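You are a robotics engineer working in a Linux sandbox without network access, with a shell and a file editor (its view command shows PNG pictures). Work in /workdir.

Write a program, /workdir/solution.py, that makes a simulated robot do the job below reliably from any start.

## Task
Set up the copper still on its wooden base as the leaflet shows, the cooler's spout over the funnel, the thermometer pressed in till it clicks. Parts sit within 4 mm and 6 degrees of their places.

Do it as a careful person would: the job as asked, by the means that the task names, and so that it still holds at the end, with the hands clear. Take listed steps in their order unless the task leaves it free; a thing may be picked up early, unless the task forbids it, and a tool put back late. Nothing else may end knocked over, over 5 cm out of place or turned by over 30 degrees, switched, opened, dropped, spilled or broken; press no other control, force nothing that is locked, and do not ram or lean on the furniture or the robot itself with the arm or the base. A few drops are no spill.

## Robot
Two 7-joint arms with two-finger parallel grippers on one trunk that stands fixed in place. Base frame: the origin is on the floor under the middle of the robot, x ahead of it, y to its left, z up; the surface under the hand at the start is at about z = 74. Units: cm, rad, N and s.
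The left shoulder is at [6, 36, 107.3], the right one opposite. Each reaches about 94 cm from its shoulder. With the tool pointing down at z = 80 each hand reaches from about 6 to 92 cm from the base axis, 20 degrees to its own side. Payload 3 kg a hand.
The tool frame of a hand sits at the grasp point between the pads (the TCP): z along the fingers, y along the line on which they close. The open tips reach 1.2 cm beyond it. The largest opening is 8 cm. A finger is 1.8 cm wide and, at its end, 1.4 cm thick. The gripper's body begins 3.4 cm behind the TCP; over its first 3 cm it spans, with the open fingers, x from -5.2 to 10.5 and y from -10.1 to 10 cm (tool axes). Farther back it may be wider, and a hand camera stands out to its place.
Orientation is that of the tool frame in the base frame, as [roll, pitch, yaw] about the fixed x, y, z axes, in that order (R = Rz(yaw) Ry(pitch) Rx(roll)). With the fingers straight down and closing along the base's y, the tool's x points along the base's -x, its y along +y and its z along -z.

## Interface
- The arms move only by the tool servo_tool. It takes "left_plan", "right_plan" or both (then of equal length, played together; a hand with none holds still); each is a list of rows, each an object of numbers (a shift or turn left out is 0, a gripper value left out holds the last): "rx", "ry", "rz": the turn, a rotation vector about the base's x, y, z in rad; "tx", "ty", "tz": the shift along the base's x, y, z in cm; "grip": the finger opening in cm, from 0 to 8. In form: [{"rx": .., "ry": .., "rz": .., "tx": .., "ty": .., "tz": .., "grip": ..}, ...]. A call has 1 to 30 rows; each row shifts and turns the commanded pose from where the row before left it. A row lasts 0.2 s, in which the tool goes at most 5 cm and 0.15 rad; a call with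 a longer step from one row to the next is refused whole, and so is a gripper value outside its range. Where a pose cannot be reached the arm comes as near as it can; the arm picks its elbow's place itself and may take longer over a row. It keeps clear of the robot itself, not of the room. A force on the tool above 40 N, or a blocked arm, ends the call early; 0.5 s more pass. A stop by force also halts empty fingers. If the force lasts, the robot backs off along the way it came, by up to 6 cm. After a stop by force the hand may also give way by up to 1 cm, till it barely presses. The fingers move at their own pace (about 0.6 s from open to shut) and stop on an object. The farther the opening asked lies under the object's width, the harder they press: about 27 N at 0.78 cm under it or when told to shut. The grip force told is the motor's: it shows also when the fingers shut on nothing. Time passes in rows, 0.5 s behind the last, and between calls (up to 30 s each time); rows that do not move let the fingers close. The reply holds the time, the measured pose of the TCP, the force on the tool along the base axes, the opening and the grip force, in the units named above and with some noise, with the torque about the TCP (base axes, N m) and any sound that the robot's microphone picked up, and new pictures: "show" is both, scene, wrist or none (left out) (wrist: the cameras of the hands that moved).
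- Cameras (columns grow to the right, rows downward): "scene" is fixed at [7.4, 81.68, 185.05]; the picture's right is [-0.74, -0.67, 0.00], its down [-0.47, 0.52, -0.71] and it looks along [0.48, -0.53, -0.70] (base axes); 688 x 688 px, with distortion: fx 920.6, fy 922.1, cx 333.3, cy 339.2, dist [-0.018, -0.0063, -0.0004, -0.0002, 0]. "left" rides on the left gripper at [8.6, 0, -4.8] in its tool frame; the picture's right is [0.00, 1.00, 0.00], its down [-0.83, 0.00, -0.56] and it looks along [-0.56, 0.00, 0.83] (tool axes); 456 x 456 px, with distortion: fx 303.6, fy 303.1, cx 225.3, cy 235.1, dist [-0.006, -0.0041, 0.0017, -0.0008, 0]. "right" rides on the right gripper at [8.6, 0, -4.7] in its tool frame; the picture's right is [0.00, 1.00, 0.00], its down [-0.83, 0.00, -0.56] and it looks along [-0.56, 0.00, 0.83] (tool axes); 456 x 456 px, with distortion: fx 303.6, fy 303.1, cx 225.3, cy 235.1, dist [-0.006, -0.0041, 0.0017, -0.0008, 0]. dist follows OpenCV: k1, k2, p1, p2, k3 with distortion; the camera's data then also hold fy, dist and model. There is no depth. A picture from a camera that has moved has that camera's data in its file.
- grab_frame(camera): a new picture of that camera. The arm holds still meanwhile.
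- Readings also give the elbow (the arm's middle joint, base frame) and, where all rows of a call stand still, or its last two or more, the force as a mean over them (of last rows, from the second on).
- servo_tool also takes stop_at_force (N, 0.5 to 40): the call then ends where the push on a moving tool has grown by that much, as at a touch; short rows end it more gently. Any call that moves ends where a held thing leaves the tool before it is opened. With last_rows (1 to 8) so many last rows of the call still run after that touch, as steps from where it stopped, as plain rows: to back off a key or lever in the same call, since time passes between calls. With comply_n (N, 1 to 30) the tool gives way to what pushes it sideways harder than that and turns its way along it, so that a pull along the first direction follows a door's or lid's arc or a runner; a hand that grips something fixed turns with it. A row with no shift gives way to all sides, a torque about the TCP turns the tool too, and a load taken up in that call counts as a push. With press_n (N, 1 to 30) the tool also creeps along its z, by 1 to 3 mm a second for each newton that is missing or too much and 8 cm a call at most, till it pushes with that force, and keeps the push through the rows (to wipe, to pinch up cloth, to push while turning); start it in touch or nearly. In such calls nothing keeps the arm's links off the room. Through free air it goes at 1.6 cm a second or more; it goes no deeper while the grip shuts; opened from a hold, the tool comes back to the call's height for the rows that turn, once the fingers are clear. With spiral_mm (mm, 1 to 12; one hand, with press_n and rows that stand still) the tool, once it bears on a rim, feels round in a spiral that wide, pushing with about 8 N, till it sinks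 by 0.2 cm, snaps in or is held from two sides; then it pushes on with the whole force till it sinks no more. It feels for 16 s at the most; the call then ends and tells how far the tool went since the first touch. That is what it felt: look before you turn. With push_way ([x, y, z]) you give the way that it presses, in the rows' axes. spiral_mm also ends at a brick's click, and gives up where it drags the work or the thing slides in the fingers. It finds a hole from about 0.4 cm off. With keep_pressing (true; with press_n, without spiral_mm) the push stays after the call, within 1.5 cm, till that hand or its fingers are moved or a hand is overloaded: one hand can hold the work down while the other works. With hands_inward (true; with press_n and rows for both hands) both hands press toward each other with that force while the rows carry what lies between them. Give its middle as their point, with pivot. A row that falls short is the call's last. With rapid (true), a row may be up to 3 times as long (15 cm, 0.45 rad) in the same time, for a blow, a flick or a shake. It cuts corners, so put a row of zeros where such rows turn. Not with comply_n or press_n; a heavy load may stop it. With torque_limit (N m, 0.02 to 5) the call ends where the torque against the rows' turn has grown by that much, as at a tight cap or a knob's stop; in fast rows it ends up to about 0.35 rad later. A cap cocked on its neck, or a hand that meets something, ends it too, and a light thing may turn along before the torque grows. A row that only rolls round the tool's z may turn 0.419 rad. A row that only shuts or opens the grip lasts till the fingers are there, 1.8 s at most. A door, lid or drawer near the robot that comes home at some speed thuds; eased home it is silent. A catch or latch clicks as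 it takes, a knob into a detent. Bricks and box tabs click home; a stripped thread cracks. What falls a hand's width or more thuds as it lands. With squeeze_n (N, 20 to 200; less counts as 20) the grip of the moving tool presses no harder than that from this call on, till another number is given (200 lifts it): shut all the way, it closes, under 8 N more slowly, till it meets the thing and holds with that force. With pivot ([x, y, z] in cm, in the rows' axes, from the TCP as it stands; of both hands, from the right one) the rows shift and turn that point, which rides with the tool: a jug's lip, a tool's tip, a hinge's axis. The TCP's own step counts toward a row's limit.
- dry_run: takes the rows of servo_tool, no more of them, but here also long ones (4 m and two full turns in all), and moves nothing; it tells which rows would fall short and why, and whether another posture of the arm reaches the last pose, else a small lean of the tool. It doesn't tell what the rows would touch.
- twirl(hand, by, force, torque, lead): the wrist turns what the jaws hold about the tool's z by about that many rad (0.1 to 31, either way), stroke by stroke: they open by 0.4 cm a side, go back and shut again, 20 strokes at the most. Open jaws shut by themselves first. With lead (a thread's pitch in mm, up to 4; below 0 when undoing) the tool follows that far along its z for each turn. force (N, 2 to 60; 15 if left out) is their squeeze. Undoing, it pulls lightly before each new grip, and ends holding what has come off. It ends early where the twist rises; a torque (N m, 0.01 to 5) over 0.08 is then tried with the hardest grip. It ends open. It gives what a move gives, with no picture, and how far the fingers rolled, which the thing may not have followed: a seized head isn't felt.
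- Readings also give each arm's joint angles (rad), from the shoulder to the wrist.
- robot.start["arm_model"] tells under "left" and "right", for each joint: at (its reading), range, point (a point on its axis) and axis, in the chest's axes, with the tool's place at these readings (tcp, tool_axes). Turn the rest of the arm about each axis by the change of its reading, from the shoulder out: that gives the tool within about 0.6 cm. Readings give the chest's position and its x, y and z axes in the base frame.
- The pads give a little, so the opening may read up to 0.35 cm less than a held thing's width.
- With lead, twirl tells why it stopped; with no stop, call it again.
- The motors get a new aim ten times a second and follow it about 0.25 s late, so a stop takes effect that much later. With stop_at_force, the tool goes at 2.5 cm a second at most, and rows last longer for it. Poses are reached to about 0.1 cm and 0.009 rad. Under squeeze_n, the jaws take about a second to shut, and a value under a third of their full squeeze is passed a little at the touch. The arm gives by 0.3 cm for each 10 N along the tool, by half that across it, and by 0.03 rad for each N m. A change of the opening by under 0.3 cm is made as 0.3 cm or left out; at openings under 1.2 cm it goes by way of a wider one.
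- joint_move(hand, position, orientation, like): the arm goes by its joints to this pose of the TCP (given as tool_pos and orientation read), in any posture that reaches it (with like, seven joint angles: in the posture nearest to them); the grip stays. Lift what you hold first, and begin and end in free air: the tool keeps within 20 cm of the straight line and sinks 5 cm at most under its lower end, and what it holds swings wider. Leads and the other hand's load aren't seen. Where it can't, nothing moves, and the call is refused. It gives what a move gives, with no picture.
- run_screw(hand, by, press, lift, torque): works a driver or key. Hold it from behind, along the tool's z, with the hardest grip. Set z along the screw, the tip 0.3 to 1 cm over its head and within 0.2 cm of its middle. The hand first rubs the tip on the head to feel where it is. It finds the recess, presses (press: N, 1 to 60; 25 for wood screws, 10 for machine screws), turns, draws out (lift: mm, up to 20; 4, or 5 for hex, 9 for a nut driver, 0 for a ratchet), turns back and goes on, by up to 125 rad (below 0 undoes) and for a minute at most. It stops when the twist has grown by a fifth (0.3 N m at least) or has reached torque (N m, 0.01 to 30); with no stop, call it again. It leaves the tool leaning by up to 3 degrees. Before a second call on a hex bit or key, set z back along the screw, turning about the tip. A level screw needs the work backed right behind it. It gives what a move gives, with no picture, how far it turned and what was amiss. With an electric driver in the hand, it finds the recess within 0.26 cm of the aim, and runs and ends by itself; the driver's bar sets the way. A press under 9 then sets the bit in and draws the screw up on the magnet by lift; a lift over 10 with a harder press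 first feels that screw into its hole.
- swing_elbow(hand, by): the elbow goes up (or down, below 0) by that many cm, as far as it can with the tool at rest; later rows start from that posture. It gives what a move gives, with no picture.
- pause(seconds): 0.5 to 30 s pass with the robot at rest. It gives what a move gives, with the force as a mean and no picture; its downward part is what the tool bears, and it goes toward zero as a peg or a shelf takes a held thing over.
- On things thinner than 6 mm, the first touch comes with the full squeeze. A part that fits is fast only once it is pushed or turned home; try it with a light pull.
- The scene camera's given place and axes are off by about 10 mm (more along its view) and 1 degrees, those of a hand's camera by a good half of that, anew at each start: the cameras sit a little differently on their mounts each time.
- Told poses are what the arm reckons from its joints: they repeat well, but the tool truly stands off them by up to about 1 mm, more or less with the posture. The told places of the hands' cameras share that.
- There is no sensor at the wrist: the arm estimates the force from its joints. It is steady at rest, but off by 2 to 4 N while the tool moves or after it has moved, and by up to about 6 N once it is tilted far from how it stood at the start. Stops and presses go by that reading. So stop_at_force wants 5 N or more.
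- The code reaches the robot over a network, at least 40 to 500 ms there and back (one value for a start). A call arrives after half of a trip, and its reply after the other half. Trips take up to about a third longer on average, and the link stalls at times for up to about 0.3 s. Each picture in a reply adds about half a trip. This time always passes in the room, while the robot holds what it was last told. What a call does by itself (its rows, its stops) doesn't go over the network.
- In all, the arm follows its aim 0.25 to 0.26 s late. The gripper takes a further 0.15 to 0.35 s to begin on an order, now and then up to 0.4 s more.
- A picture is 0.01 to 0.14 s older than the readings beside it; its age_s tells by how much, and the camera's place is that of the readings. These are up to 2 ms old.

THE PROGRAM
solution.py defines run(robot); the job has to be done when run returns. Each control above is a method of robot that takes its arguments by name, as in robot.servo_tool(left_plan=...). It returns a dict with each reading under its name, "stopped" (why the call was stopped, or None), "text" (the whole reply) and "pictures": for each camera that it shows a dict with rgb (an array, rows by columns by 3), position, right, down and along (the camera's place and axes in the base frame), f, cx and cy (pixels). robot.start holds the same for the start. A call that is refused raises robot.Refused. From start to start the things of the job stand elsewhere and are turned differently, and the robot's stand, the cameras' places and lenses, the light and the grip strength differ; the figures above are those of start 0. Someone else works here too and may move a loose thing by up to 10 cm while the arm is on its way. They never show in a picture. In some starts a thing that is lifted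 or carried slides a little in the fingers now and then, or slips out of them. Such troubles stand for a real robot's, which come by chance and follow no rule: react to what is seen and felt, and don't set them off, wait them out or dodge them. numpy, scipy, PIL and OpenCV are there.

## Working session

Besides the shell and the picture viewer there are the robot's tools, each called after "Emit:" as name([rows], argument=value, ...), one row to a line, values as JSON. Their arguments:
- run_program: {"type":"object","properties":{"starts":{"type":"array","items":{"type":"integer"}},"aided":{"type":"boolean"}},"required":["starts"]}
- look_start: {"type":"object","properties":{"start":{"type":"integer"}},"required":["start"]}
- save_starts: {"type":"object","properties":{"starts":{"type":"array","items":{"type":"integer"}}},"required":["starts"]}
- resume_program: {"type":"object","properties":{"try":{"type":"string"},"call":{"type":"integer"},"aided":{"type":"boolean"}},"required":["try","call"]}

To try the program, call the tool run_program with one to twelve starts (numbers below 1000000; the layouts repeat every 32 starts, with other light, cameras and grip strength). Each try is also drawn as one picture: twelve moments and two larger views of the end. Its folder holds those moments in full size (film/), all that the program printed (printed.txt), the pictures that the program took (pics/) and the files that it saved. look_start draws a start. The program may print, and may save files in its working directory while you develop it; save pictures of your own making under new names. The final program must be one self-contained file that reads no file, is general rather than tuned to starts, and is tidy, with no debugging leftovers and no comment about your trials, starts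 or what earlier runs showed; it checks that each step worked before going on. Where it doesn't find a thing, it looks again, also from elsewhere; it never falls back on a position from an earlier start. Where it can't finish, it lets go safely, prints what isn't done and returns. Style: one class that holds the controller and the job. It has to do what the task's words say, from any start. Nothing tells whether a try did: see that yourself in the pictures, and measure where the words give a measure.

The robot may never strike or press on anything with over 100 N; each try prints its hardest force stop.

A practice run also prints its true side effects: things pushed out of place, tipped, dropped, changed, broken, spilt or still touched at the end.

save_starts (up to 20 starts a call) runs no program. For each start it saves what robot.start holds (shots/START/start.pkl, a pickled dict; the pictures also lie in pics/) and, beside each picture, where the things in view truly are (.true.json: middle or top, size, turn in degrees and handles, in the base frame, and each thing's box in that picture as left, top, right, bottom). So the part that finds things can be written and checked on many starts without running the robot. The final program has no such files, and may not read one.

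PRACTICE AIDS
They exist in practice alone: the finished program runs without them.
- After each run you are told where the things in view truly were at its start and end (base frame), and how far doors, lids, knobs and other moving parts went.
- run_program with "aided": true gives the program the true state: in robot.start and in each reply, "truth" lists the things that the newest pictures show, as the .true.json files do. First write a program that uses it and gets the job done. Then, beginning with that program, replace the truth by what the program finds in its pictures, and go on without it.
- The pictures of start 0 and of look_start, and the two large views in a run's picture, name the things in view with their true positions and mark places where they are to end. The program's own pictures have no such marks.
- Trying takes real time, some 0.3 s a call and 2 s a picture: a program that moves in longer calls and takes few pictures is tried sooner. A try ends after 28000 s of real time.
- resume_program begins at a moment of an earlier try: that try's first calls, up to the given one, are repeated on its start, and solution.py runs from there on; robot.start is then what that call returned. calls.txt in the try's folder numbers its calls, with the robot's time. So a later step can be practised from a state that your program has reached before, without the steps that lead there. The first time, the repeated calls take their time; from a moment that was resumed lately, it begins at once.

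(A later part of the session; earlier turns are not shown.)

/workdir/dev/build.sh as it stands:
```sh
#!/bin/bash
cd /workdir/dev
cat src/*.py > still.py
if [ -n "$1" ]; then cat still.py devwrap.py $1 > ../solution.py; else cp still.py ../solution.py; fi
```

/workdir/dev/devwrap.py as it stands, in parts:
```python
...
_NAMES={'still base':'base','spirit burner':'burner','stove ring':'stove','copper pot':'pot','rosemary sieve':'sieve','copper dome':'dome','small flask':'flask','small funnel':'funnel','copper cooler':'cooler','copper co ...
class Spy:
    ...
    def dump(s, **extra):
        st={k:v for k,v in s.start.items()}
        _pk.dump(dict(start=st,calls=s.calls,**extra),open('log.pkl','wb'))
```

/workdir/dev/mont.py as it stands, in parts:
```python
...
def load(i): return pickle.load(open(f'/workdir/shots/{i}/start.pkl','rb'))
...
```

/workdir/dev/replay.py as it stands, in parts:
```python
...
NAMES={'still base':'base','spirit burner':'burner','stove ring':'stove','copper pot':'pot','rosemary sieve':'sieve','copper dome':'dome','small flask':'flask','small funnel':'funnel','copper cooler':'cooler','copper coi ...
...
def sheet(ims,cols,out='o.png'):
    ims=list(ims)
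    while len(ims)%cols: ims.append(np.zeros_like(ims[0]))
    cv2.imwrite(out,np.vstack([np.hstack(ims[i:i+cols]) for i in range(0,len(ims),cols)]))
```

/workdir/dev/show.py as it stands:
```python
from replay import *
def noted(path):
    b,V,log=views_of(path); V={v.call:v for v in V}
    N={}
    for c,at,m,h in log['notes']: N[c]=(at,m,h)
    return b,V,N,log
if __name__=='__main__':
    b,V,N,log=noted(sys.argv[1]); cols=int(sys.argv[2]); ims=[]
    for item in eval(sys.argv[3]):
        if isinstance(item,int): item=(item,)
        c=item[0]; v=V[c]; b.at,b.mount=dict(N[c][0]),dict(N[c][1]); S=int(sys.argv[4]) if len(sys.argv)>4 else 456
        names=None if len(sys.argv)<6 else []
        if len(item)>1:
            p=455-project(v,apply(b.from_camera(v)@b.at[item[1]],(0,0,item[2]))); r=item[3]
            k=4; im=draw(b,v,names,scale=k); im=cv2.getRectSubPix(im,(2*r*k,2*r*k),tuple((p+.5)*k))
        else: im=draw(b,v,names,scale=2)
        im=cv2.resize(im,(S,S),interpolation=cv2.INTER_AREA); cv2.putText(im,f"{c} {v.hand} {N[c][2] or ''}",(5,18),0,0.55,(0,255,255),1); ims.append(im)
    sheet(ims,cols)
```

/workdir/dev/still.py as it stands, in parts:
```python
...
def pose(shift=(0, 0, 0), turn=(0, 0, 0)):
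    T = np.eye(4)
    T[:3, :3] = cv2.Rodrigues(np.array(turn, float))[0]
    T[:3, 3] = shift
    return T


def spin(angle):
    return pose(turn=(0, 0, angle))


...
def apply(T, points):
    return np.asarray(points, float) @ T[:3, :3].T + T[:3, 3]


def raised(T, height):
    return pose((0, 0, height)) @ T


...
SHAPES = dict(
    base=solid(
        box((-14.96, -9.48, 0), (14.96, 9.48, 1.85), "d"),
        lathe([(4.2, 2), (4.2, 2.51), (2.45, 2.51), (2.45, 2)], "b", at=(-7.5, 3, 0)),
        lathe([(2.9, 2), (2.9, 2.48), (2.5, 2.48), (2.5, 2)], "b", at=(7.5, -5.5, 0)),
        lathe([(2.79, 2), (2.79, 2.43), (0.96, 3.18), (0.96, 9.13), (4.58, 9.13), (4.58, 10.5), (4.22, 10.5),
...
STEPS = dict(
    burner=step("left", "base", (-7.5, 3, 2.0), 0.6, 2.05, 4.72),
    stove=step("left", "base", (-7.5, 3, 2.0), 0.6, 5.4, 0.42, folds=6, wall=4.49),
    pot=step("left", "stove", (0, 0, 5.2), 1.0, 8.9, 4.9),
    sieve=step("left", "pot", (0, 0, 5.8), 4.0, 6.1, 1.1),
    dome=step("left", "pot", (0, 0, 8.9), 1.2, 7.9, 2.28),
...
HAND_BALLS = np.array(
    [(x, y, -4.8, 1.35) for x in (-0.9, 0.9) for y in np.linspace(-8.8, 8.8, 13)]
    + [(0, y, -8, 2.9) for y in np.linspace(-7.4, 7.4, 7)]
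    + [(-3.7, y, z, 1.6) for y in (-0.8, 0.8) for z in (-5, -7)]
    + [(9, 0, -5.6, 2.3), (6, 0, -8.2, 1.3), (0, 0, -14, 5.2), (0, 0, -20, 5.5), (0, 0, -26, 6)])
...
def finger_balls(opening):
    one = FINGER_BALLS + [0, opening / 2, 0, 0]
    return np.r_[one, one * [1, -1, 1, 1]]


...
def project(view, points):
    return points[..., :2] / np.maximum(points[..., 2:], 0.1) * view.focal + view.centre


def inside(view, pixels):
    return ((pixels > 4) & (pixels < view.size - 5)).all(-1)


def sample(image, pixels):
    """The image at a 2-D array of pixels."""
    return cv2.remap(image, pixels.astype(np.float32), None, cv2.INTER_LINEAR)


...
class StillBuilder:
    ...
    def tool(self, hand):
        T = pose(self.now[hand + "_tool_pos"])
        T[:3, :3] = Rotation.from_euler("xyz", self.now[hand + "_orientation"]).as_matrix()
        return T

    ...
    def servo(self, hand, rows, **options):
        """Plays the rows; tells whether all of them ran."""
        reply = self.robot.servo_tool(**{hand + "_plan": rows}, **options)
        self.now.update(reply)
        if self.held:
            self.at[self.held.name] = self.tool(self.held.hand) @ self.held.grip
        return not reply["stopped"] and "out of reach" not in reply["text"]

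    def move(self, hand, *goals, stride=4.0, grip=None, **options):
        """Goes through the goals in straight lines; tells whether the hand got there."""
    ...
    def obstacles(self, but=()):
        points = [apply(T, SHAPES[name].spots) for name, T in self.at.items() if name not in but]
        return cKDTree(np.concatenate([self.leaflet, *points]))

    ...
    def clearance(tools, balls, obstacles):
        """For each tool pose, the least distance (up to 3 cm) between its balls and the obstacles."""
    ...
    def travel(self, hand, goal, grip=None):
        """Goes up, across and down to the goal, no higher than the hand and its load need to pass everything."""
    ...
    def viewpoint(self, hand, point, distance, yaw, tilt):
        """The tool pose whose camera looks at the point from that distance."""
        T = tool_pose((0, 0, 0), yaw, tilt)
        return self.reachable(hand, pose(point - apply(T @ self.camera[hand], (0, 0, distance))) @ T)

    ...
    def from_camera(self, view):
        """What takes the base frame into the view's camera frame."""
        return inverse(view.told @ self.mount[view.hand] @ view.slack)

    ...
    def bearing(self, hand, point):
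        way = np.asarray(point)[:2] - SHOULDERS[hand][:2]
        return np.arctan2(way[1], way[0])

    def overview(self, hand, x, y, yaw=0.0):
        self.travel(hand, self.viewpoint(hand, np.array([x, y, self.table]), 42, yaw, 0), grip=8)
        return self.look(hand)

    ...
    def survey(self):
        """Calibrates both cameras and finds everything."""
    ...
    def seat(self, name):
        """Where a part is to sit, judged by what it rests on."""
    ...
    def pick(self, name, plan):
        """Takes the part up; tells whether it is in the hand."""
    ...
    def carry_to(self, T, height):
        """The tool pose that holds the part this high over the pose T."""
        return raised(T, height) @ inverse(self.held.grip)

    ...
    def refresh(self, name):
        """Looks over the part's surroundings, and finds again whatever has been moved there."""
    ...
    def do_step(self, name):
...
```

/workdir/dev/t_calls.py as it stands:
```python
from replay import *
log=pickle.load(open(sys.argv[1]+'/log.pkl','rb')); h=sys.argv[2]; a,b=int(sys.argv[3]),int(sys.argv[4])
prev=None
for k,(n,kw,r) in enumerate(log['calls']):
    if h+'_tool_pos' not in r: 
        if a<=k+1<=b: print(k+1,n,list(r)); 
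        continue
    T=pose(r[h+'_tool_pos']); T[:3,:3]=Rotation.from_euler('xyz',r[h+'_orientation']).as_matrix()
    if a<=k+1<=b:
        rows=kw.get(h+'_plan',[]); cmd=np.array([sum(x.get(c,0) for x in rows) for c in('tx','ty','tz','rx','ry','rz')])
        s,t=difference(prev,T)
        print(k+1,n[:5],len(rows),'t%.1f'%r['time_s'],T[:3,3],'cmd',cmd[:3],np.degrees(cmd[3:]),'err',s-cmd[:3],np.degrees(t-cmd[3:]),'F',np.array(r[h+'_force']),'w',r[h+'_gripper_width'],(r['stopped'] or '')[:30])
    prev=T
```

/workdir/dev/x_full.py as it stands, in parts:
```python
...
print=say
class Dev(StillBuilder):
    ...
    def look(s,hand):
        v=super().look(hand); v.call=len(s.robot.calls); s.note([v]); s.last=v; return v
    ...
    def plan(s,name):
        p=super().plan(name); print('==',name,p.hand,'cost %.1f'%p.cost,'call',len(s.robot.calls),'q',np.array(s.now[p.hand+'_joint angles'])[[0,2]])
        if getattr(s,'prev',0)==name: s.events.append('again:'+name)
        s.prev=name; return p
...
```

```bash
cd /workdir/dev && for s in 13 10; do grep -A12 "^== sieve" ../runs/015_start$s/dev.txt | head -16 | cut -c1-170; done; python t_slide.py ../runs/015_start{13,10,17} | cut -c1-170; python t_calls.py ../runs/015_start13 left 99 110 | cut -c1-200
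```

```text
== sieve left cost 0.2 call 98 q [-0.37  0.41]
  confirm 100 sieve [60.15 39.85  0.05] y0.0 l0.0 d [-0.01  0.02  0.  ] e0.82 c0.75 n198 TRUE d[ 0.05 -0.05  0.05] tilt0 
  confirm 103 sieve [60.18 39.84  0.05] y0.0 l0.0 d [ 0.03 -0.02  0.  ] e0.85 c0.72 n298 TRUE d[ 0.08 -0.06  0.06] tilt0 
  track 105 w1.09 a0.82 n249 TRUE d[-0.05 -0.05  0.05] tilt0
   [call 107] STOP stopped in row 6 (left hand): the held thing left the tool
   [call 107] {'heard': 'thud'}
  LOST 108 w0.00 TRUE d[ -9.16 -10.16  18.85] tilt96
  confirm 112 sieve [81.22 12.51 13.05] y0.0 l0.0 d [-0.26  0.25 -0.  ] e0.32 c0.02 n22 TRUE d[ 12.02 -37.49  14.05] tilt84 NO
  search sieve 2 0.48 [66.16 46.66  0.05] y0.0 l0.0 TRUE d[-3.04 -3.34  1.05] tilt84
  search sieve 1 0.40 [65.79 47.26  0.05] y0.0 l0.0 TRUE d[-3.41 -2.74  1.05] tilt84
== sieve left cost 0.2 call 118 q [-0.45  0.48]
  confirm 120 sieve [66.05 48.05  0.05] y0.0 l0.0 d [0.25 0.79 0.  ] e0.24 c0.57 n196 TRUE d[-3.15 -1.95  1.05] tilt84 NO
== sieve left cost 0.2 call 122 q [-0.43  0.46]
  confirm 124 sieve [68.18 48.87  0.05] y0.0 l0.0 d [ 2.39  1.6  -0.  ] e0.25 c0.56 n177 TRUE d[-1.02 -1.13  1.05] tilt84 NO
== sieve left cost 0.2 call 126 q [-0.42  0.45]
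  confirm 128 sieve [68.2  48.88  0.05] y0.0 l0.0 d [ 2.41  1.62 -0.  ] e0.25 c0.55 n177 TRUE d[-1.   -1.12  1.05] tilt84 NO
== sieve left cost 0.1 call 102 q [0.01 0.04]
  confirm 104 sieve [70.25 41.15  0.05] y0.0 l0.0 d [ 0. -0. -0.] e0.80 c0.77 n222 TRUE d[0.05 0.05 0.05] tilt0 
  confirm 107 sieve [70.25 41.13  0.05] y-0.0 l0.0 d [-0.   -0.02  0.  ] e0.82 c0.80 n331 TRUE d[0.05 0.03 0.06] tilt0 
  track 109 w1.10 a0.79 n277 d [0.   0.03 0.  ] [-0.06 -0.    0.02] TRUE d[0.05 0.09 0.06] tilt0
   [call 111] STOP stopped in row 13 (left hand): the held thing left the tool
   [call 111] {'heard': 'thud'}
  LOST 112 w0.00 TRUE d[-23.73   0.73  18.64] tilt3
  confirm 116 sieve [80.73 13.18 13.05] y-8.8 l0.0 d [ 0.26  0.15 -0.  ] e0.30 c0.08 n134 TRUE d[-20.27  -7.92  13.06] tilt0 NO
  search sieve 2 0.55 [100.89  21.26   0.05] y-0.0 l0.0 TRUE d[-0.11  0.16  0.06] tilt0
Not finished: there is no way to grip the sieve. Not in place: sieve, dome, flask, funnel, cooler, coil, pipe, thermometer
cpu 27 MB 404
left [0.6  0.05 1.16] [-0.42  0.4   0.32]
right [0.32 0.17 0.67] [0.38 0.25 0.13]
../runs/015_start13
  call 47 stopped in row 3 (left hand): it sank and bears again, or is held from two sides; the comm
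  call 107 stopped in row 6 (left hand): the held thing left the tool; the commanded pose is now the 
  call 107 heard thud
  call 108 sieve moved [ 0.7  0.7 -0.5] tilt 96 yaw -51.0 -33.0 since 107
../runs/015_start10
  call 111 stopped in row 13 (left hand): the held thing left the tool; the commanded pose is now the
  call 111 heard thud
  call 112 sieve moved [ 1.2 -1.  -0.4] tilt 3 yaw -58.0 -55.0 since 111
../runs/015_start17
  call 38 stopped in row 4 (left hand): the held thing left the tool; the commanded pose is now the 
  call 70 stopped in row 3 (left hand): it sank and bears again, or is held from two sides; the comm
  call 164 stopped in row 3 (left hand): it sank and bears again, or is held from two sides; the comm
  call 191 stopped in row 3 (left hand): it sank and bears again, or is held from two sides; the comm
  call 216 stopped in row 3 (right hand): it sank and bears again, or is held from two sides; the com
  call 226 cooler moved [-5.2 -5.   0. ] tilt 0 yaw -86.0 -84.0 since 225
  call 227 cooler moved [-1.6 -1.5  0. ] tilt 0 yaw -84.0 -84.0 since 226
  call 277 stopped in row 3 (right hand): it sank and bears again, or is held from two sides; the com
  call 277 cooler moved [-0.3 -0.1  0.1] tilt 4 yaw -87.0 -87.0 since 276
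  call 277 coil slid [ 0.21  0.   -0.06] world [-0.2  -0.09  0.  ] tilt 1 4 since 276
  call 279 cooler moved [ 0.3  0.1 -0.1] tilt 0 yaw -87.0 -87.0 since 278
  call 337 heard snap
  call 339 pipe moved [ 0.  -0.3 -0.2] tilt 0 yaw -88.0 -88.0 since 338
99 servo 5 t144.5 [58.9  39.84 89.17] cmd [  5.95   5.96 -14.8 ] [ -0.   -13.87  -0.27] err [-0.07  0.01 -0.02] [-0.12  0.06 -0.22] F [-0.7 -1.4  0.5] w 8.0 
100 grab_frame ['stopped', 'text', 'taken', 'truth', 'pictures']
101 servo 3 t146.4 [60.2  39.89 83.8 ] cmd [ 1.25  0.01 -5.34] [ 0.09 -0.06  0.23] err [ 0.05  0.04 -0.03] [-0.09  0.23 -0.11] F [ 0.9 -0.1  0.2] w 2.74 
102 servo 5 t148.6 [60.22 39.87 80.34] cmd [-0.05 -0.04 -3.47] [ 0.09 -0.23  0.11] err [0.07 0.02 0.01] [ 0.31  0.06 -0.13] F [ 1.1 -0.8  0.2] w 2.74 
103 grab_frame ['stopped', 'text', 'taken', 'truth', 'pictures']
104 servo 1 t149.9 [60.2  39.87 80.34] cmd [0 0 0] [0. 0. 0.] err [-0.02  0.    0.  ] [-0.35 -0.4   0.03] F [ 0.8 -0.5  0. ] w 1.09 
105 grab_frame ['stopped', 'text', 'taken', 'truth', 'pictures']
106 servo 4 t151.5 [60.18 39.88 83.35] cmd [0. 0. 3.] [0. 0. 0.] err [-0.02  0.01  0.01] [0. 0. 0.] F [ 0.9 -1.9 -1.2] w 1.09 
107 servo 19 t153.2 [60.19 39.86 98.34] cmd [ 21.36 -27.62  15.99] [ -0.    0.  -17.7] err [-21.35  27.6   -1.  ] [ 0.  -0.  17.7] F [-0.1 -1.9  0.6] w 0.0 stopped in row 6 (left hand): 
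108 grab_frame ['stopped', 'text', 'taken', 'truth', 'pictures']
109 servo 1 t154.5 [60.19 39.84 98.34] cmd [0 0 0] [0. 0. 0.] err [ 0.   -0.02  0.  ] [0. 0. 0.] F [ 0.  -1.8  0.5] w 2.7 
110 servo 7 t156.4 [ 58.88  39.83 106.71] cmd [-1.22  0.01  8.35] [0. 0. 0.] err [-0.09 -0.02  0.02] [0. 0. 0.] F [ 0.1 -1.4  2.2] w 2.7 
```

View /workdir/runs/015_start13/film.png

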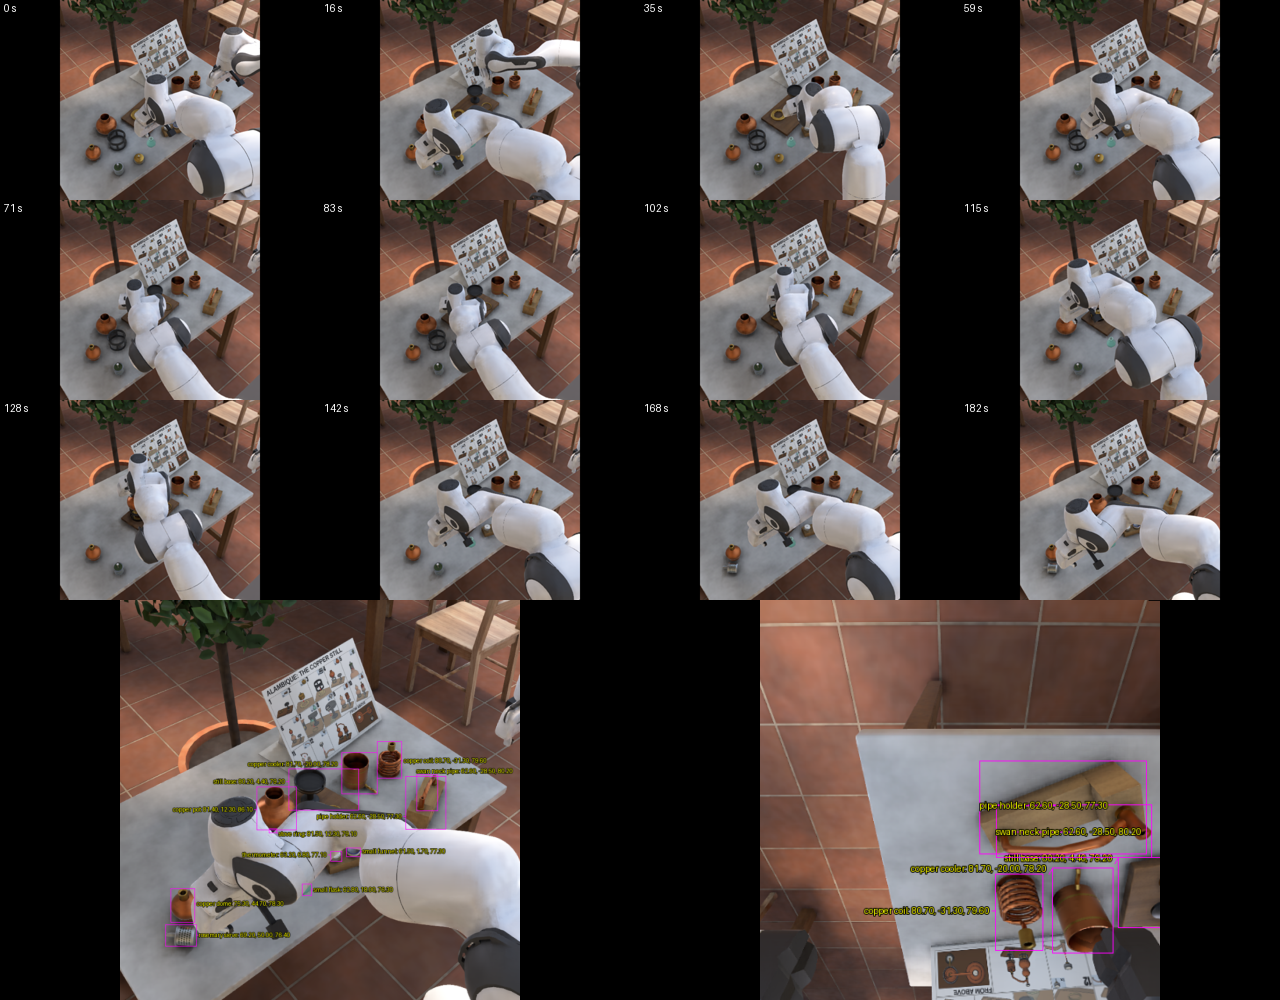

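```bash
cd /workdir/dev && python - <<'E'
from replay import *
log=pickle.load(open('../runs/015_start13/log.pkl','rb'))
print([t for t in log['calls'][119][2]['truth'] if 'sieve' in t['name']])
print(log['calls'][106][2]['text'][:700])
print({t['name'] for c in log['calls'] for t in c[2].get('truth',[])})
E
grep -A22 "^== coil" ../runs/015_start17/dev.txt | cut -c1-170;  grep  "call.*spiral\|went since" ../runs/015_start17/dev.txt | cut -c1-170; grep -B1 "lowered" ../runs/015_start17/dev.txt | grep lowered | tr '\n' ' '
```

```text
[{'name': 'rosemary sieve', 'centre': [69.2, 50.0, 76.4], 'size': [5.0, 5.0, 6.8], 'yaw': -50.0, 'tilt': 84, 'foot_top_z': [72.7, 80.2]}]
time_s: 153.2
left_tool_pos: [60.19, 39.86, 98.34]
left_orientation: [-3.141, 0.246, 3.14]
left_force: [-0.1, -1.9, 0.6]
left_moment: [0.18, -0.07, 0.03]
left_gripper_width: 0.0
left_grip_force: 28.7
left_joint angles: [-0.487, 0.01, 0.415, 2.384, 0.03, 0.503, -0.099]
left_elbow: [14.52, 36.8, 138.79]
right_tool_pos: [48.0, -41.95, 104.0]
right_orientation: [-3.14, -0.003, -3.138]
right_force: [-1.7, 0.8, -0.3]
right_moment: [-0.05, -0.07, -0.04]
right_gripper_width: 8.0
right_grip_force: 0.1
right_joint angles: [0.141, -0.347, -0.272, 2.51, -0.115, 0.972, -0.054]
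right_elbow: [3.1, -38.7, 139.71]
left joints allow a turn about the tool's z of: [3.491, -2.094]
chest position: [0.03, 0.01, 10
{'rosemary sieve', 'spirit burner', 'pipe holder', 'stove ring', 'copper cooler', 'copper pot', 'swan neck pipe', 'copper dome', 'small funnel', 'leaflet', 'still base', 'copper coil', 'drilled block', 'thermometer', 'small flask'}
== coil right cost 0.3 call 257 q [ 0.27 -0.14]
  confirm 259 coil [ 79.63 -34.8    0.05] y-66.4 l0.0 d [-0.06  0.15 -0.  ] e0.71 c0.63 n617 TRUE d[-0.07  0.    0.05] tilt0 
  confirm 262 coil [ 79.64 -34.8    0.05] y-69.3 l0.0 d [0.01 0.   0.  ] e0.76 c0.60 n936 TRUE d[-0.06  0.    0.05] tilt0 
  track 264 w2.20 a0.71 n1085 d [0.04 0.09 0.01] [ 0.1 -0.1 -0.1] TRUE d[-0.04 -0.01  0.05] tilt0
  track 267 w2.20 a0.55 n1085 d [-0.15 -0.05 -0.02] [-0.24  0.78  0.01] TRUE d[ 0.   -0.    0.05] tilt0
    seat cooler e0.77 d[-0.06 -0.05  0.07]
  track 269 w2.20 a0.54 n1085 TRUE d[-0.06 -0.02  0.01] tilt0
    seat cooler e0.81 d[-0.08 -0.02  0.07]
   [call 272] STOP stopped in row 9 (right hand): touch
  track 273 w2.20 a0.55 n1085 d [-0.07 -0.02  0.  ] [-0.11  0.37 -0.02] TRUE d[-0.01 -0.07 -0.01] tilt1
   [call 275] STOP stopped in row 6 (right hand): touch
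  track 276 w2.20 a0.54 n1085 d [-0.1  -0.03  0.  ] [-0.16  0.53 -0.03] TRUE d[ 0.   -0.03 -0.01] tilt1
   [call 277] STOP stopped in row 3 (right hand): it sank and bears again, or is held from two sides
   [call 277] {'the right tool went since the first touch': [0.34, -0.18, -0.67]}
  track 278 w2.20 a0.38 n1051 d [-0.53 -0.24  0.03] [-1.67  3.79  0.03] TRUE d[ 0.04 -0.02  0.01] tilt4
  lowered [-0.53 -0.29  7.38]
  track 280 w2.20 a0.39 n1085 TRUE d[-0.   -0.07 -0.02] tilt4
    seat cooler e0.77 d[-0.07 -0.1   0.07]
  track 282 w2.20 a0.40 n1085 TRUE d[ 0.01 -0.06  0.06] tilt1
    seat cooler e0.77 d[-0.06 -0.07  0.07]
  track 287 w2.20 a0.26 n279 TRUE d[ 0.01 -0.07  0.06] tilt1
  lowered [0.05 0.05 0.01]
  confirm 291 coil [78.81 -3.4   9.95] y-36.9 l0.0 d [-0.08 -0.    0.  ] e0.84 c0.25 n96 TRUE d[-0.09 -0.1   0.05] tilt0 
   [call 70] {'the left tool went since the first touch': [0.43, 0.19, -0.69]}
   [call 164] {'the left tool went since the first touch': [0.21, 0.09, -1.08]}
   [call 191] {'the left tool went since the first touch': [-0.69, 0.06, -0.26]}
   [call 216] {'the right tool went since the first touch': [0.28, 0.05, -1.08]}
   [call 277] {'the right tool went since the first touch': [0.34, -0.18, -0.67]}
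  lowered [ 0.09 -0.03  0.01]   lowered [-0.07  0.1   0.07]   lowered [0.24 0.07 0.03]   lowered [ 0.28 -0.11  0.04]   lowered [0.1  0.03 0.12]   lowered [-0.2  -0.    0.12]   lowered [ 0.06 -0.06  0.02]   lowered [-0.09 -0.01  0.01]   lowered [-0.53 -0.29  7.38]   lowered [0.05 0.05 0.01]   lowered [ 0.34 -0.05  0.11]   lowered [0.06 0.22 0.68] 
```

```bash
cd /workdir/dev && cat > t_table.py <<'E'
from show import *
ims=[]
for run in sys.argv[1:]:
    b,V,N,log=noted(run); X,Y=np.meshgrid(np.arange(125,35,-.25),np.arange(80,-70,-.25),indexing='ij'); P=np.stack([X,Y,X*0+74],-1); acc=[]
    for c in list(V)[:14]:
        v=V[c]; q=apply(b.from_camera(v),P); px=project(v,q); im=sample(v.rgb,px).astype(float); im[~inside(v,px)|(q[...,2]<1)]=np.nan; acc.append(im)
    im=np.uint8(np.nan_to_num(np.nanmedian(acc,0)))[...,::-1].copy()
    for x in range(40,125,10): cv2.putText(im,str(x),(0,int((125-x)*4)),0,.35,(0,255,255),1); im[int((125-x)*4),::6]=(0,255,255)
    for y in range(-60,80,20): cv2.putText(im,str(y),(int((80-y)*4),355),0,.35,(0,255,255),1); im[::6,int((80-y)*4)]=(0,255,255)
    ims.append(im)
sheet(ims,2)
E
python t_table.py ../runs/015_start{13,10,17} ../runs/013_start{0,1,7} 2>/dev/null
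```

```text
(no output)
```

View /workdir/dev/o.png

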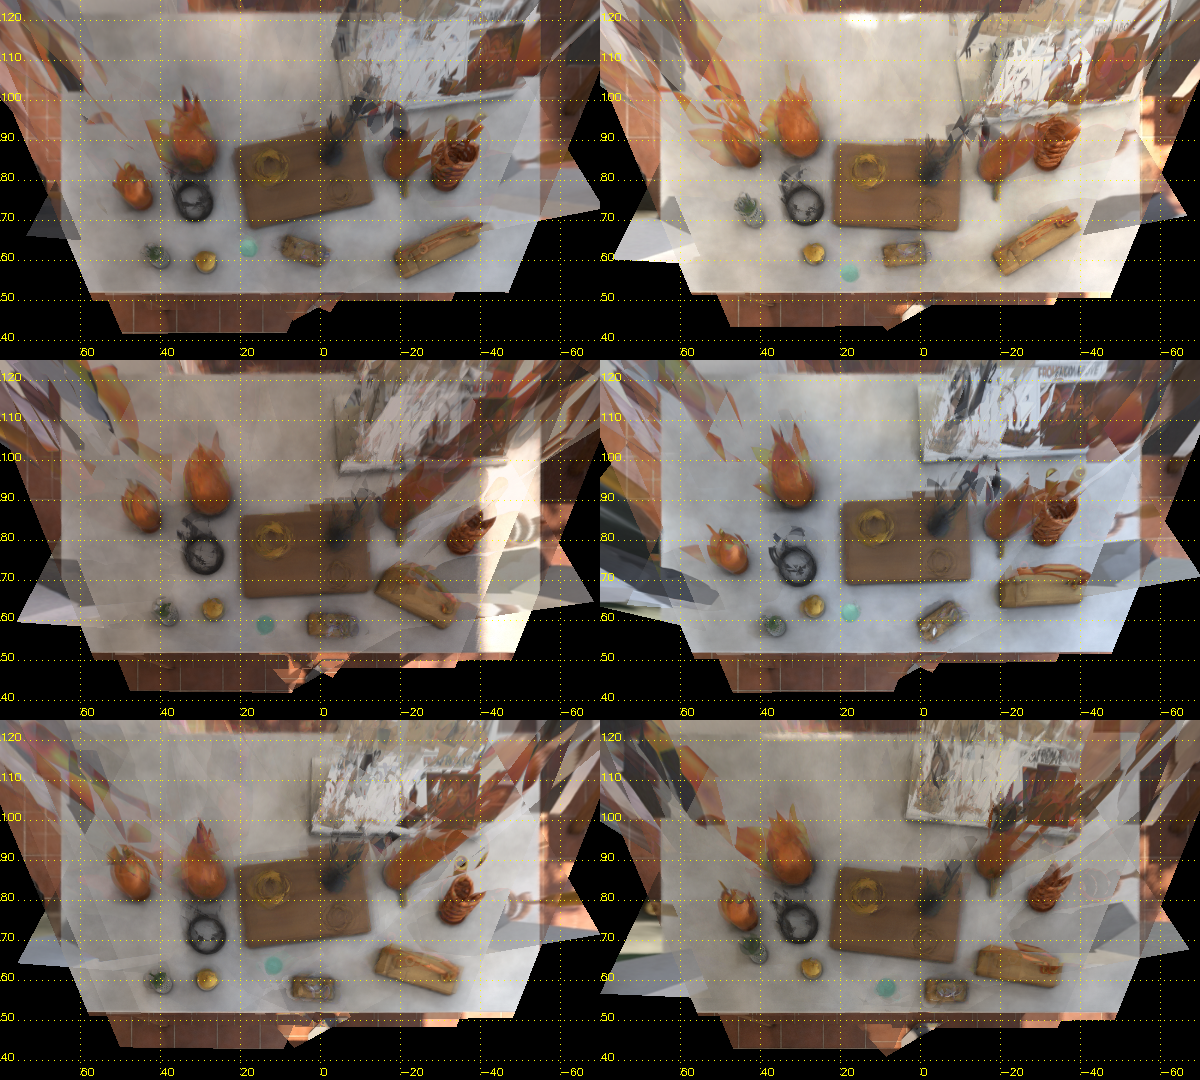

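```bash
cd /workdir/dev && cat > x_drop.py <<'E'
_Dev=Dev
class Dev(_Dev):
    def vantage(s,hand,point,yaw):
        balls=np.r_[HAND_BALLS,finger_balls(8)]; ob=s.obstacles()
        for d in np.arange(26,60,3):
            T=s.viewpoint(hand,point,d,yaw,0)
            if s.clearance(T[None],balls,ob)[0]>2.5: break
        s.travel(hand,T,grip=8); return s.look(hand)
    def run(s):
        s.survey(); seed=int(abs(s.at['base'][0,3]*1000)); rng=np.random.default_rng(seed); k=FIRST[seed%len(FIRST)]; s.drops=[]
        for name in list(STEPS)[:k]: s.do_step(name)
        seats={}
        for name in list(STEPS)[k:]:
            keep=dict(s.at); s.at.update(seats); seat=seats[name]=s.seat(name)
            try:
                for _ in range(3):
                    s.at=dict(keep); s.at.update({n:T for n,T in seats.items() if n!=name}); plan=s.plan(name); s.at=keep
                    if s.pick(name,plan): break
                    s.refresh(name); keep=s.at
                else: continue
                hand=plan.hand; a=s.tool(hand); b=s.carry_to(seat@spin(plan.turn),STEPS[name].depth+2); top=max(b[2,3],a[2,3]+5)
                u=rng.uniform(); f=max(0,(u-.4)/.6*.75); z=a[2,3]+(top-a[2,3])*min(u/.4,1)
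                s.move(hand,raised(a,z-a[2,3]))
                g=pose([*(a[:2,3]+f*(b-a)[:2,3]),z],rng.normal(size=3)*.2)@pose(-a[:3,3])@a
                if f: s.travel(hand,g)
                else: s.move(hand,g)
                s.servo(hand,[{'grip':min(STEPS[name].width+1.5,8),'tz':.5}]+[{'tz':1.5}]*4)
            except Slipped: pass
            except GiveUp as e: print('giveup',e); s.at=keep; continue
            hand=plan.hand; s.held=None; drop=s.at.pop(name); s.now.update(s.robot.pause(seconds=3)); calls=[]
            x,y=drop[:2,3]
            for dy in(-10,10): calls.append(s.overview(hand,np.clip(x,70,80),np.clip(y,-24,30)+dy).call)
            tr=[t for c in calls for t in s.robot.calls[c-1][2]['truth'] if _NAMES.get(t['name'])==name]
            if not tr: builtins.print(name,'gone',end='; '); continue
            c=np.array(tr[-1]['centre'])
            if c[2]>70:
                for yaw in(-.8,0,.8): calls.append(s.vantage(hand,c+rng.normal(size=3)*[1.5,1.5,0],s.bearing(hand,c)+yaw).call)
                s.at[name]=pose([*c[:2],c[2]-SHAPES[name].middle[2]])
            s.drops.append(dict(name=name,calls=calls,drop=drop,truth=tr[-1])); _pk.dump(s.drops,open('drops.pkl','wb'))
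            builtins.print(name,'h%.0f d%.0f t%d z%.1f'%(drop[2,3]-74,np.linalg.norm(c[:2]-drop[:2,3]),tr[-1]['tilt'],c[2]-74),end='; ')
        s.events.clear()
FIRST=[0,0,3,6]
E
./build.sh "x_full.py x_drop.py"
```

```text
(no output)
```

Emit:
run_program(starts=[18,19,20,21,22,23], aided=true)

```text
start 18: the program crashed; ended at 266 s after 190 calls; force stops 0; side effects: still flask on the floor; picture: runs/016_start18/film.png
truly, at the start (base frame, cm): still base middle [79.3, 5.2, 79.2], turned -79.0 degrees; spirit burner middle [58.4, 27.7, 75.9], turned -84.0 degrees; stove ring middle [72.6, 30.6, 77.1], turned -89.0 degrees; copper pot middle [89.2, 32.2, 78.9], turned -112.0 degrees; rosemary sieve middle [60.1, 38.6, 77.4], turned -71.0 degrees; copper dome middle [74.0, 42.1, 78.3], turned -95.0 degrees; small flask middle [59.1, 13.9, 76.3], turned -72.0 degrees; small funnel middle [57.8, -1.8, 77.3], turned -117.0 degrees; copper cooler middle [82.7, -19.7, 78.2], turned -89.0 degrees; copper coil middle [77.9, -32.8, 79.6], turned -119.0 degrees; swan neck pipe middle [60.0, -19.4, 80.2], turned -84.0 degrees; thermometer middle [60.2, 3.0, 77.1], turned -117.0 degrees; pipe holder middle [60.0, -19.4, 77.3], turned -84.0 degrees; drilled block middle [59.0, 0.6, 75.5], turned -117.0 degrees
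truly, at the end (base frame, cm): still base middle [79.4, 5.2, 79.2], turned -79.0 degrees; spirit burner middle [67.8, 25.3, 75.9], turned -135.0 degrees; stove ring middle [57.0, 40.4, 77.1], turned -139.0 degrees; copper pot middle [104.7, 40.0, 78.6], turned -40.0 degrees; rosemary sieve middle [57.5, 38.6, 77.4], turned -67.0 degrees; copper dome middle [78.0, 25.4, 78.3], turned -100.0 degrees; small funnel middle [62.9, -1.7, 75.4], turned -102.0 degrees; copper cooler middle [74.6, -18.4, 78.2], turned -88.0 degrees; copper coil middle [77.9, -32.8, 79.6], turned -119.0 degrees; swan neck pipe middle [60.0, -19.4, 80.2], turned -84.0 degrees; thermometer middle [60.2, 3.0, 77.1], turned -117.0 degrees; pipe holder middle [60.0, -19.4, 77.3], turned -84.0 degrees; drilled block middle [59.0, 0.6, 75.5], turned -117.0 degrees; leaflet middle [103.4, -30.9, 87.3], turned -92.0 degrees
burner h15 d5 t0 z1.9; stove h15 d17 t180 z3.1; pot h15 d13 t121 z4.6; dome h26 d2 t0 z4.3; flask h15 d66 t0 z-71.7; funnel h17 d6 t180 z1.4; done 0 unconfirmed:sieve search:pot:0 search:pot:0 search:pot:0 search:pot:0 search:pot:0 search:pot:0 search:pot:0 search:pot:0 search:pot:0 unconfirmed:cooler [(61, 'thud'), (131, 'thud'), (153, 'thud, thud'), (170, 'thud')]
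Traceback (most recent call last):
  File "solution.py", line 1197, in run
    try: b.run()
         ~~~~~^^
  File "solution.py", line 1221, in run
    s.refresh(name); keep=s.at
    ~~~~~~~~~^^^^^^
  File "solution.py", line 1100, in refresh
    proof = self.evidence([view], thing)
  File "solution.py", line 606, in evidence
    line = self.trace(view, name)
  File "solution.py", line 582, in trace
    T, screens = self.from_camera(view) @ self.at[name], self.screens(view, [name])
                                          ~~~~~~~^^^^^^
KeyError: 'pot'

start 19: the program ran to its end; ended at 388 s after 260 calls; force stops 0; side effects: still head on the floor; still thermometer on the floor; picture: runs/016_start19/film.png
truly, at the start (base frame, cm): still base middle [78.8, 5.7, 79.2], turned -80.0 degrees; spirit burner middle [60.3, 28.7, 75.9], turned -84.0 degrees; stove ring middle [74.2, 30.6, 77.1], turned -97.0 degrees; copper pot middle [88.5, 32.1, 78.9], turned -98.0 degrees; rosemary sieve middle [57.1, 37.1, 77.4], turned -80.0 degrees; copper dome middle [72.8, 45.4, 78.3], turned -66.0 degrees; small flask middle [60.1, 16.0, 76.3], turned -127.0 degrees; small funnel middle [62.2, 1.8, 77.3], turned -79.0 degrees; copper cooler middle [81.2, -18.7, 78.2], turned -78.0 degrees; copper coil middle [82.0, -32.3, 79.6], turned -114.0 degrees; swan neck pipe middle [63.1, -27.0, 80.2], turned -73.0 degrees; thermometer middle [61.2, 7.1, 77.1], turned -79.0 degrees; pipe holder middle [63.1, -27.0, 77.3], turned -73.0 degrees; drilled block middle [61.7, 4.4, 75.5], turned -79.0 degrees
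truly, at the end (base frame, cm): still base middle [78.8, 5.7, 79.2], turned -80.0 degrees; spirit burner middle [60.1, 27.7, 75.9], turned -105.0 degrees; stove ring middle [70.1, 24.6, 77.1], turned -97.0 degrees; copper pot middle [79.9, 14.8, 81.6], turned -92.0 degrees; rosemary sieve middle [71.2, 25.6, 77.4], turned -98.0 degrees; small flask middle [63.5, 11.4, 75.9], turned -146.0 degrees; small funnel middle [62.0, 2.2, 77.9], turned -91.0 degrees; copper cooler middle [86.2, -15.3, 78.2], turned -42.0 degrees; copper coil middle [74.0, -23.9, 77.6], turned -140.0 degrees; swan neck pipe middle [59.3, -27.5, 76.9], turned -132.0 degrees; thermometer middle [280.4, 30.9, 1.7], turned -174.0 degrees; drilled block middle [61.5, 4.4, 75.5], turned -76.0 degrees; pipe holder middle [63.1, -27.0, 77.3], turned -73.0 degrees
burner h10 d1 t0 z1.9; stove h15 d4 t0 z3.1; pot h18 d2 t0 z7.6; sieve h26 d0 t0 z3.4; dome h26 d147 t120 z-70.9; flask h11 d7 t113 z1.9; funnel h13 d1 t39 z3.9; cooler h20 d3 t0 z4.2; coil h11 d9 t90 z3.6; pipe h13 d2 t74 z2.9; thermometer h38 d214 t90 z-72.3; done 0  [(105, 'thud'), (127, 'thud, thud'), (128, 'thud, thud'), (188, 'thud'), (255, 'thud'), (256, 'thud')]

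start 20: the program ran to its end; ended at 478 s after 296 calls; force stops 0; side effects: still thermometer on the floor; still neck was dropped, not set down; still coil was dropped, not set down; still head was dropped, not set down; picture: runs/016_start20/film.png
truly, at the start (base frame, cm): still base middle [74.9, 6.0, 79.2], turned -92.0 degrees; spirit burner middle [59.5, 23.8, 75.9], turned -78.0 degrees; stove ring middle [74.0, 29.8, 77.1], turned -99.0 degrees; copper pot middle [92.9, 22.8, 78.9], turned -84.0 degrees; rosemary sieve middle [58.1, 38.8, 77.4], turned -81.0 degrees; copper dome middle [86.1, 44.5, 78.3], turned -97.0 degrees; small flask middle [59.7, 5.1, 76.3], turned -123.0 degrees; small funnel middle [57.1, -8.5, 77.3], turned -106.0 degrees; copper cooler middle [80.8, -18.8, 78.2], turned -96.0 degrees; copper coil middle [81.8, -31.2, 79.6], turned -93.0 degrees; swan neck pipe middle [65.0, -29.1, 80.2], turned -115.0 degrees; thermometer middle [58.6, -3.3, 77.1], turned -106.0 degrees; pipe holder middle [65.0, -29.1, 77.3], turned -115.0 degrees; drilled block middle [57.8, -5.9, 75.5], turned -106.0 degrees
truly, at the end (base frame, cm): still base middle [74.9, 6.0, 79.2], turned -92.0 degrees; spirit burner middle [78.1, 13.4, 77.9], turned -101.0 degrees; stove ring middle [78.3, 13.4, 79.1], turned -92.0 degrees; copper pot middle [78.3, 13.4, 86.1], turned -98.0 degrees; rosemary sieve middle [63.4, 36.4, 77.4], turned -87.0 degrees; copper dome middle [72.1, 24.5, 78.3], turned -109.0 degrees; small flask middle [59.0, 6.4, 76.3], turned -120.0 degrees; small funnel middle [65.2, -3.0, 77.5], turned -99.0 degrees; copper cooler middle [83.4, -28.0, 77.0], turned 41.0 degrees; copper coil middle [89.7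, -44.6, 77.6], turned 165.0 degrees; swan neck pipe middle [72.3, -7.4, 76.2], turned 135.0 degrees; drilled block middle [57.8, -5.9, 75.5], turned -106.0 degrees; pipe holder middle [65.0, -29.1, 77.3], turned -115.0 degrees
sieve h22 d4 t0 z3.4; dome h26 d7 t0 z4.3; flask h11 d3 t0 z2.3; funnel h17 d0 t0 z3.4; cooler h19 d14 t90 z4.4; coil h27 d14 t90 z3.6; pipe h30 d14 t85 z2.2; thermometer h19 d55 t180 z-71.8; done 3  [(126, 'thud'), (148, 'thud'), (224, 'thud'), (246, 'thud'), (268, 'thud'), (291, 'thud')]

start 21: the program ran to its end; ended at 362 s after 269 calls; force stops 0; side effects: still flask on the floor; still coil was dropped, not set down; still head was dropped, not set down; still cooler was dropped, not set down; still neck was dropped, not set down; picture: runs/016_start21/film.png
truly, at the start (base frame, cm): still base middle [76.9, 5.8, 79.2], turned -84.0 degrees; spirit burner middle [60.2, 27.1, 75.9], turned -113.0 degrees; stove ring middle [72.5, 31.1, 77.1], turned -94.0 degrees; copper pot middle [84.7, 29.5, 78.9], turned -89.0 degrees; rosemary sieve middle [59.6, 40.1, 77.4], turned -96.0 degrees; copper dome middle [68.0, 45.7, 78.3], turned -93.0 degrees; small flask middle [58.3, 11.2, 76.3], turned -90.0 degrees; small funnel middle [60.3, -4.2, 77.3], turned -87.0 degrees; copper cooler middle [80.2, -19.9, 78.2], turned -98.0 degrees; copper coil middle [82.9, -34.4, 79.6], turned -81.0 degrees; swan neck pipe middle [61.7, -23.5, 80.2], turned -101.0 degrees; thermometer middle [60.1, 1.2, 77.1], turned -87.0 degrees; pipe holder middle [61.7, -23.5, 77.3], turned -101.0 degrees; drilled block middle [60.2, -1.5, 75.5], turned -87.0 degrees
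truly, at the end (base frame, cm): still base middle [76.9, 5.8, 79.2], turned -84.0 degrees; spirit burner middle [79.0, 13.6, 77.9], turned -117.0 degrees; stove ring middle [79.0, 13.5, 79.1], turned -84.0 degrees; copper pot middle [79.1, 13.6, 86.1], turned -103.0 degrees; rosemary sieve middle [57.9, 32.3, 77.4], turned -101.0 degrees; copper dome middle [67.4, 52.6, 78.3], turned -105.0 degrees; small flask middle [27.7, -2.0, 2.3], turned 47.0 degrees; small funnel middle [61.9, -4.0, 78.4], turned -94.0 degrees; copper cooler middle [76.7, -15.2, 78.2], turned -100.0 degrees; copper coil middle [79.3, -34.8, 77.6], turned 39.0 degrees; swan neck pipe middle [67.4, -22.5, 77.3], turned -103.0 degrees; thermometer middle [59.3, 5.1, 75.7], turned -52.0 degrees; drilled block middle [60.2, -1.6, 75.5], turned -87.0 degrees; pipe holder middle [61.7, -23.5, 77.3], turned -101.0 degrees
sieve h26 d7 t0 z3.4; dome h22 d5 t0 z4.3; flask h15 d2 t0 z2.3; funnel h17 d0 t0 z4.4; cooler h19 d4 t0 z4.2; coil h27 d11 t90 z3.6; pipe h30 d4 t139 z3.3; thermometer h32 d9 t90 z1.7; done 3  [(102, 'thud'), (124, 'thud'), (191, 'thud'), (213, 'thud'), (258, 'thud, thud')]

start 22: the program crashed; ended at 380 s after 247 calls; force stops 0; side effects: still sieve on the floor; still head on the floor; still coil was dropped, not set down; still neck was dropped, not set down; still head was dropped, not set down; picture: runs/016_start22/film.png
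truly, at the start (base frame, cm): still base middle [77.3, 5.2, 79.2], turned -94.0 degrees; spirit burner middle [58.2, 25.0, 75.9], turned -82.0 degrees; stove ring middle [73.2, 29.7, 77.1], turned -76.0 degrees; copper pot middle [88.7, 31.9, 78.9], turned -83.0 degrees; rosemary sieve middle [60.9, 40.7, 77.4], turned -104.0 degrees; copper dome middle [72.3, 46.2, 78.3], turned -100.0 degrees; small flask middle [58.7, 9.6, 76.3], turned -77.0 degrees; small funnel middle [61.0, -4.0, 77.3], turned -99.0 degrees; copper cooler middle [84.3, -19.0, 78.2], turned -90.0 degrees; copper coil middle [80.2, -34.2, 79.6], turned -78.0 degrees; swan neck pipe middle [64.4, -26.2, 80.2], turned -74.0 degrees; thermometer middle [61.8, 1.4, 77.1], turned -99.0 degrees; pipe holder middle [64.4, -26.2, 77.3], turned -74.0 degrees; drilled block middle [61.4, -1.3, 75.5], turned -99.0 degrees
truly, at the end (base frame, cm): still base middle [77.3, 5.2, 79.2], turned -94.0 degrees; spirit burner middle [57.8, 25.4, 75.9], turned -70.0 degrees; stove ring middle [69.6, 31.2, 77.1], turned -80.0 degrees; copper pot middle [86.6, 27.5, 78.9], turned -83.0 degrees; copper dome middle [52.8, -11.4, 3.1], turned -70.0 degrees; small flask middle [64.5, 10.0, 75.9], turned 27.0 degrees; small funnel middle [61.0, -4.2, 77.3], turned -105.0 degrees; copper cooler middle [80.2, -16.1, 78.2], turned -127.0 degrees; copper coil middle [80.6, -31.0, 79.6], turned -82.0 degrees; swan neck pipe middle [73.5, -24.3, 75.0], turned -102.0 degrees; thermometer middle [61.8, 1.3, 77.1], turned -100.0 degrees; drilled block middle [61.4, -1.4, 75.5], turned -98.0 degrees; pipe holder middle [64.4, -26.2, 77.3], turned -74.0 degrees
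burner h12 d0 t0 z1.9; stove h10 d2 t0 z3.1; pot h15 d4 t0 z4.9; sieve h17 d79 t84 z-71.6; dome h26 d46 t120 z-70.9; flask h15 d6 t114 z1.9; funnel h13 d1 t0 z3.3; cooler h11 d5 t0 z4.2; coil h23 d2 t0 z5.6; pipe h15 d9 t97 z1.0; done 0 search:cooler:1 search:stove:1 [(83, 'thud'), (105, 'thud'), (106, 'thud'), (121, 'thud'), (122, 'thud, thud, thud'), (204, 'thud'), (226, 'thud')]
Traceback (most recent call last):
  File "solution.py", line 1197, in run
    try: b.run()
         ~~~~~^^
  File "solution.py", line 1221, in run
    s.refresh(name); keep=s.at
    ~~~~~~~~~^^^^^^
  File "solution.py", line 1100, in refresh
    proof = self.evidence([view], thing)
  File "solution.py", line 606, in evidence
    line = self.trace(view, name)
  File "solution.py", line 582, in trace
    T, screens = self.from_camera(view) @ self.at[name], self.screens(view, [name])
                                          ~~~~~~~^^^^^^
KeyError: 'dome'

start 23: the program ran to its end; ended at 452 s after 266 calls; force stops 0; side effects: still sieve on the floor; picture: runs/016_start23/film.png
truly, at the start (base frame, cm): still base middle [78.8, 5.2, 79.2], turned -94.0 degrees; spirit burner middle [58.6, 27.4, 75.9], turned -67.0 degrees; stove ring middle [73.7, 29.1, 77.1], turned -77.0 degrees; copper pot middle [89.6, 32.0, 78.9], turned -73.0 degrees; rosemary sieve middle [57.6, 37.1, 77.4], turned -69.0 degrees; copper dome middle [74.3, 46.2, 78.3], turned -117.0 degrees; small flask middle [60.9, 14.1, 76.3], turned -81.0 degrees; small funnel middle [58.3, 0.6, 77.3], turned -106.0 degrees; copper cooler middle [74.3, -17.3, 78.2], turned -91.0 degrees; copper coil middle [86.0, -28.0, 79.6], turned -84.0 degrees; swan neck pipe middle [59.9, -18.9, 80.2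], turned -105.0 degrees; thermometer middle [59.7, 5.8, 77.1], turned -106.0 degrees; pipe holder middle [59.9, -18.9, 77.3], turned -105.0 degrees; drilled block middle [59.0, 3.2, 75.5], turned -106.0 degrees
truly, at the end (base frame, cm): still base middle [78.8, 5.2, 79.2], turned -94.0 degrees; spirit burner middle [57.8, 28.0, 75.9], turned -92.0 degrees; stove ring middle [80.9, 22.9, 78.4], turned -71.0 degrees; copper pot middle [92.0, 31.5, 78.9], turned -81.0 degrees; copper dome middle [75.4, 40.9, 78.3], turned -126.0 degrees; small flask middle [60.7, 14.5, 76.3], turned -92.0 degrees; small funnel middle [58.9, -0.2, 78.5], turned -88.0 degrees; copper cooler middle [76.6, -19.3, 78.2], turned -126.0 degrees; copper coil middle [81.2, -40.5, 77.6], turned 121.0 degrees; swan neck pipe middle [71.9, -19.8, 75.0], turned -129.0 degrees; thermometer middle [63.7, 14.6, 75.7], turned 152.0 degrees; drilled block middle [59.0, 3.2, 75.5], turned -106.0 degrees; pipe holder middle [59.9, -18.9, 77.3], turned -105.0 degrees
burner h10 d1 t0 z1.9; stove h15 d2 t18 z4.4; pot h14 d2 t0 z4.9; sieve h26 d55 t84 z-71.6; dome h18 d4 t0 z4.3; flask h14 d10 t0 z2.3; funnel h16 d0 t17 z4.5; cooler h19 d10 t0 z4.2; coil h11 d12 t90 z3.6; pipe h27 d9 t97 z1.0; thermometer h37 d8 t90 z1.7; done 0  [(83, 'thud'), (105, 'thud'), (106, 'thud, thud'), (121, 'thud'), (255, 'thud')]
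```

```bash
cd /workdir/dev && cat > t_drops.py <<'E'
from show import *
def cases(runs):
    for run in runs:
        D=[d for d in pickle.load(open(run+'/drops.pkl','rb')) if len(d['calls'])==5]; b,V,N,log=noted(run)
        for d in D:
            t=[t for t in log['calls'][d['calls'][-1]-1][2]['truth'] if NAMES.get(t['name'])==d['name']]
            if t: d['truth']=t[0]
            yield run,b,V,N,log,d
if __name__=='__main__':
    ims=[]
    for run,b,V,N,log,d in cases(sorted(glob.glob('../runs/016_*'))):
        t=d['truth']
        if t['tilt']==0 and d['name'] not in('funnel','pot') : continue
        v=V[d['calls'][3]]; p=project(v,apply(b.from_camera(v),t['centre'])); r=130 if d['name']=='pipe' else 80
        im=cv2.resize(cv2.getRectSubPix(v.rgb[...,::-1].copy(),(2*r,2*r),tuple(p))[::-1,::-1],(230,230),interpolation=cv2.INTER_CUBIC); cv2.putText(im,f"{run[-2:]} {d['name']} {t['tilt']}",(3,14),0,.5,(0,255,255),1); ims.append(im)
    sheet(ims,6)
E
python t_drops.py
```

```text
(no output)
```

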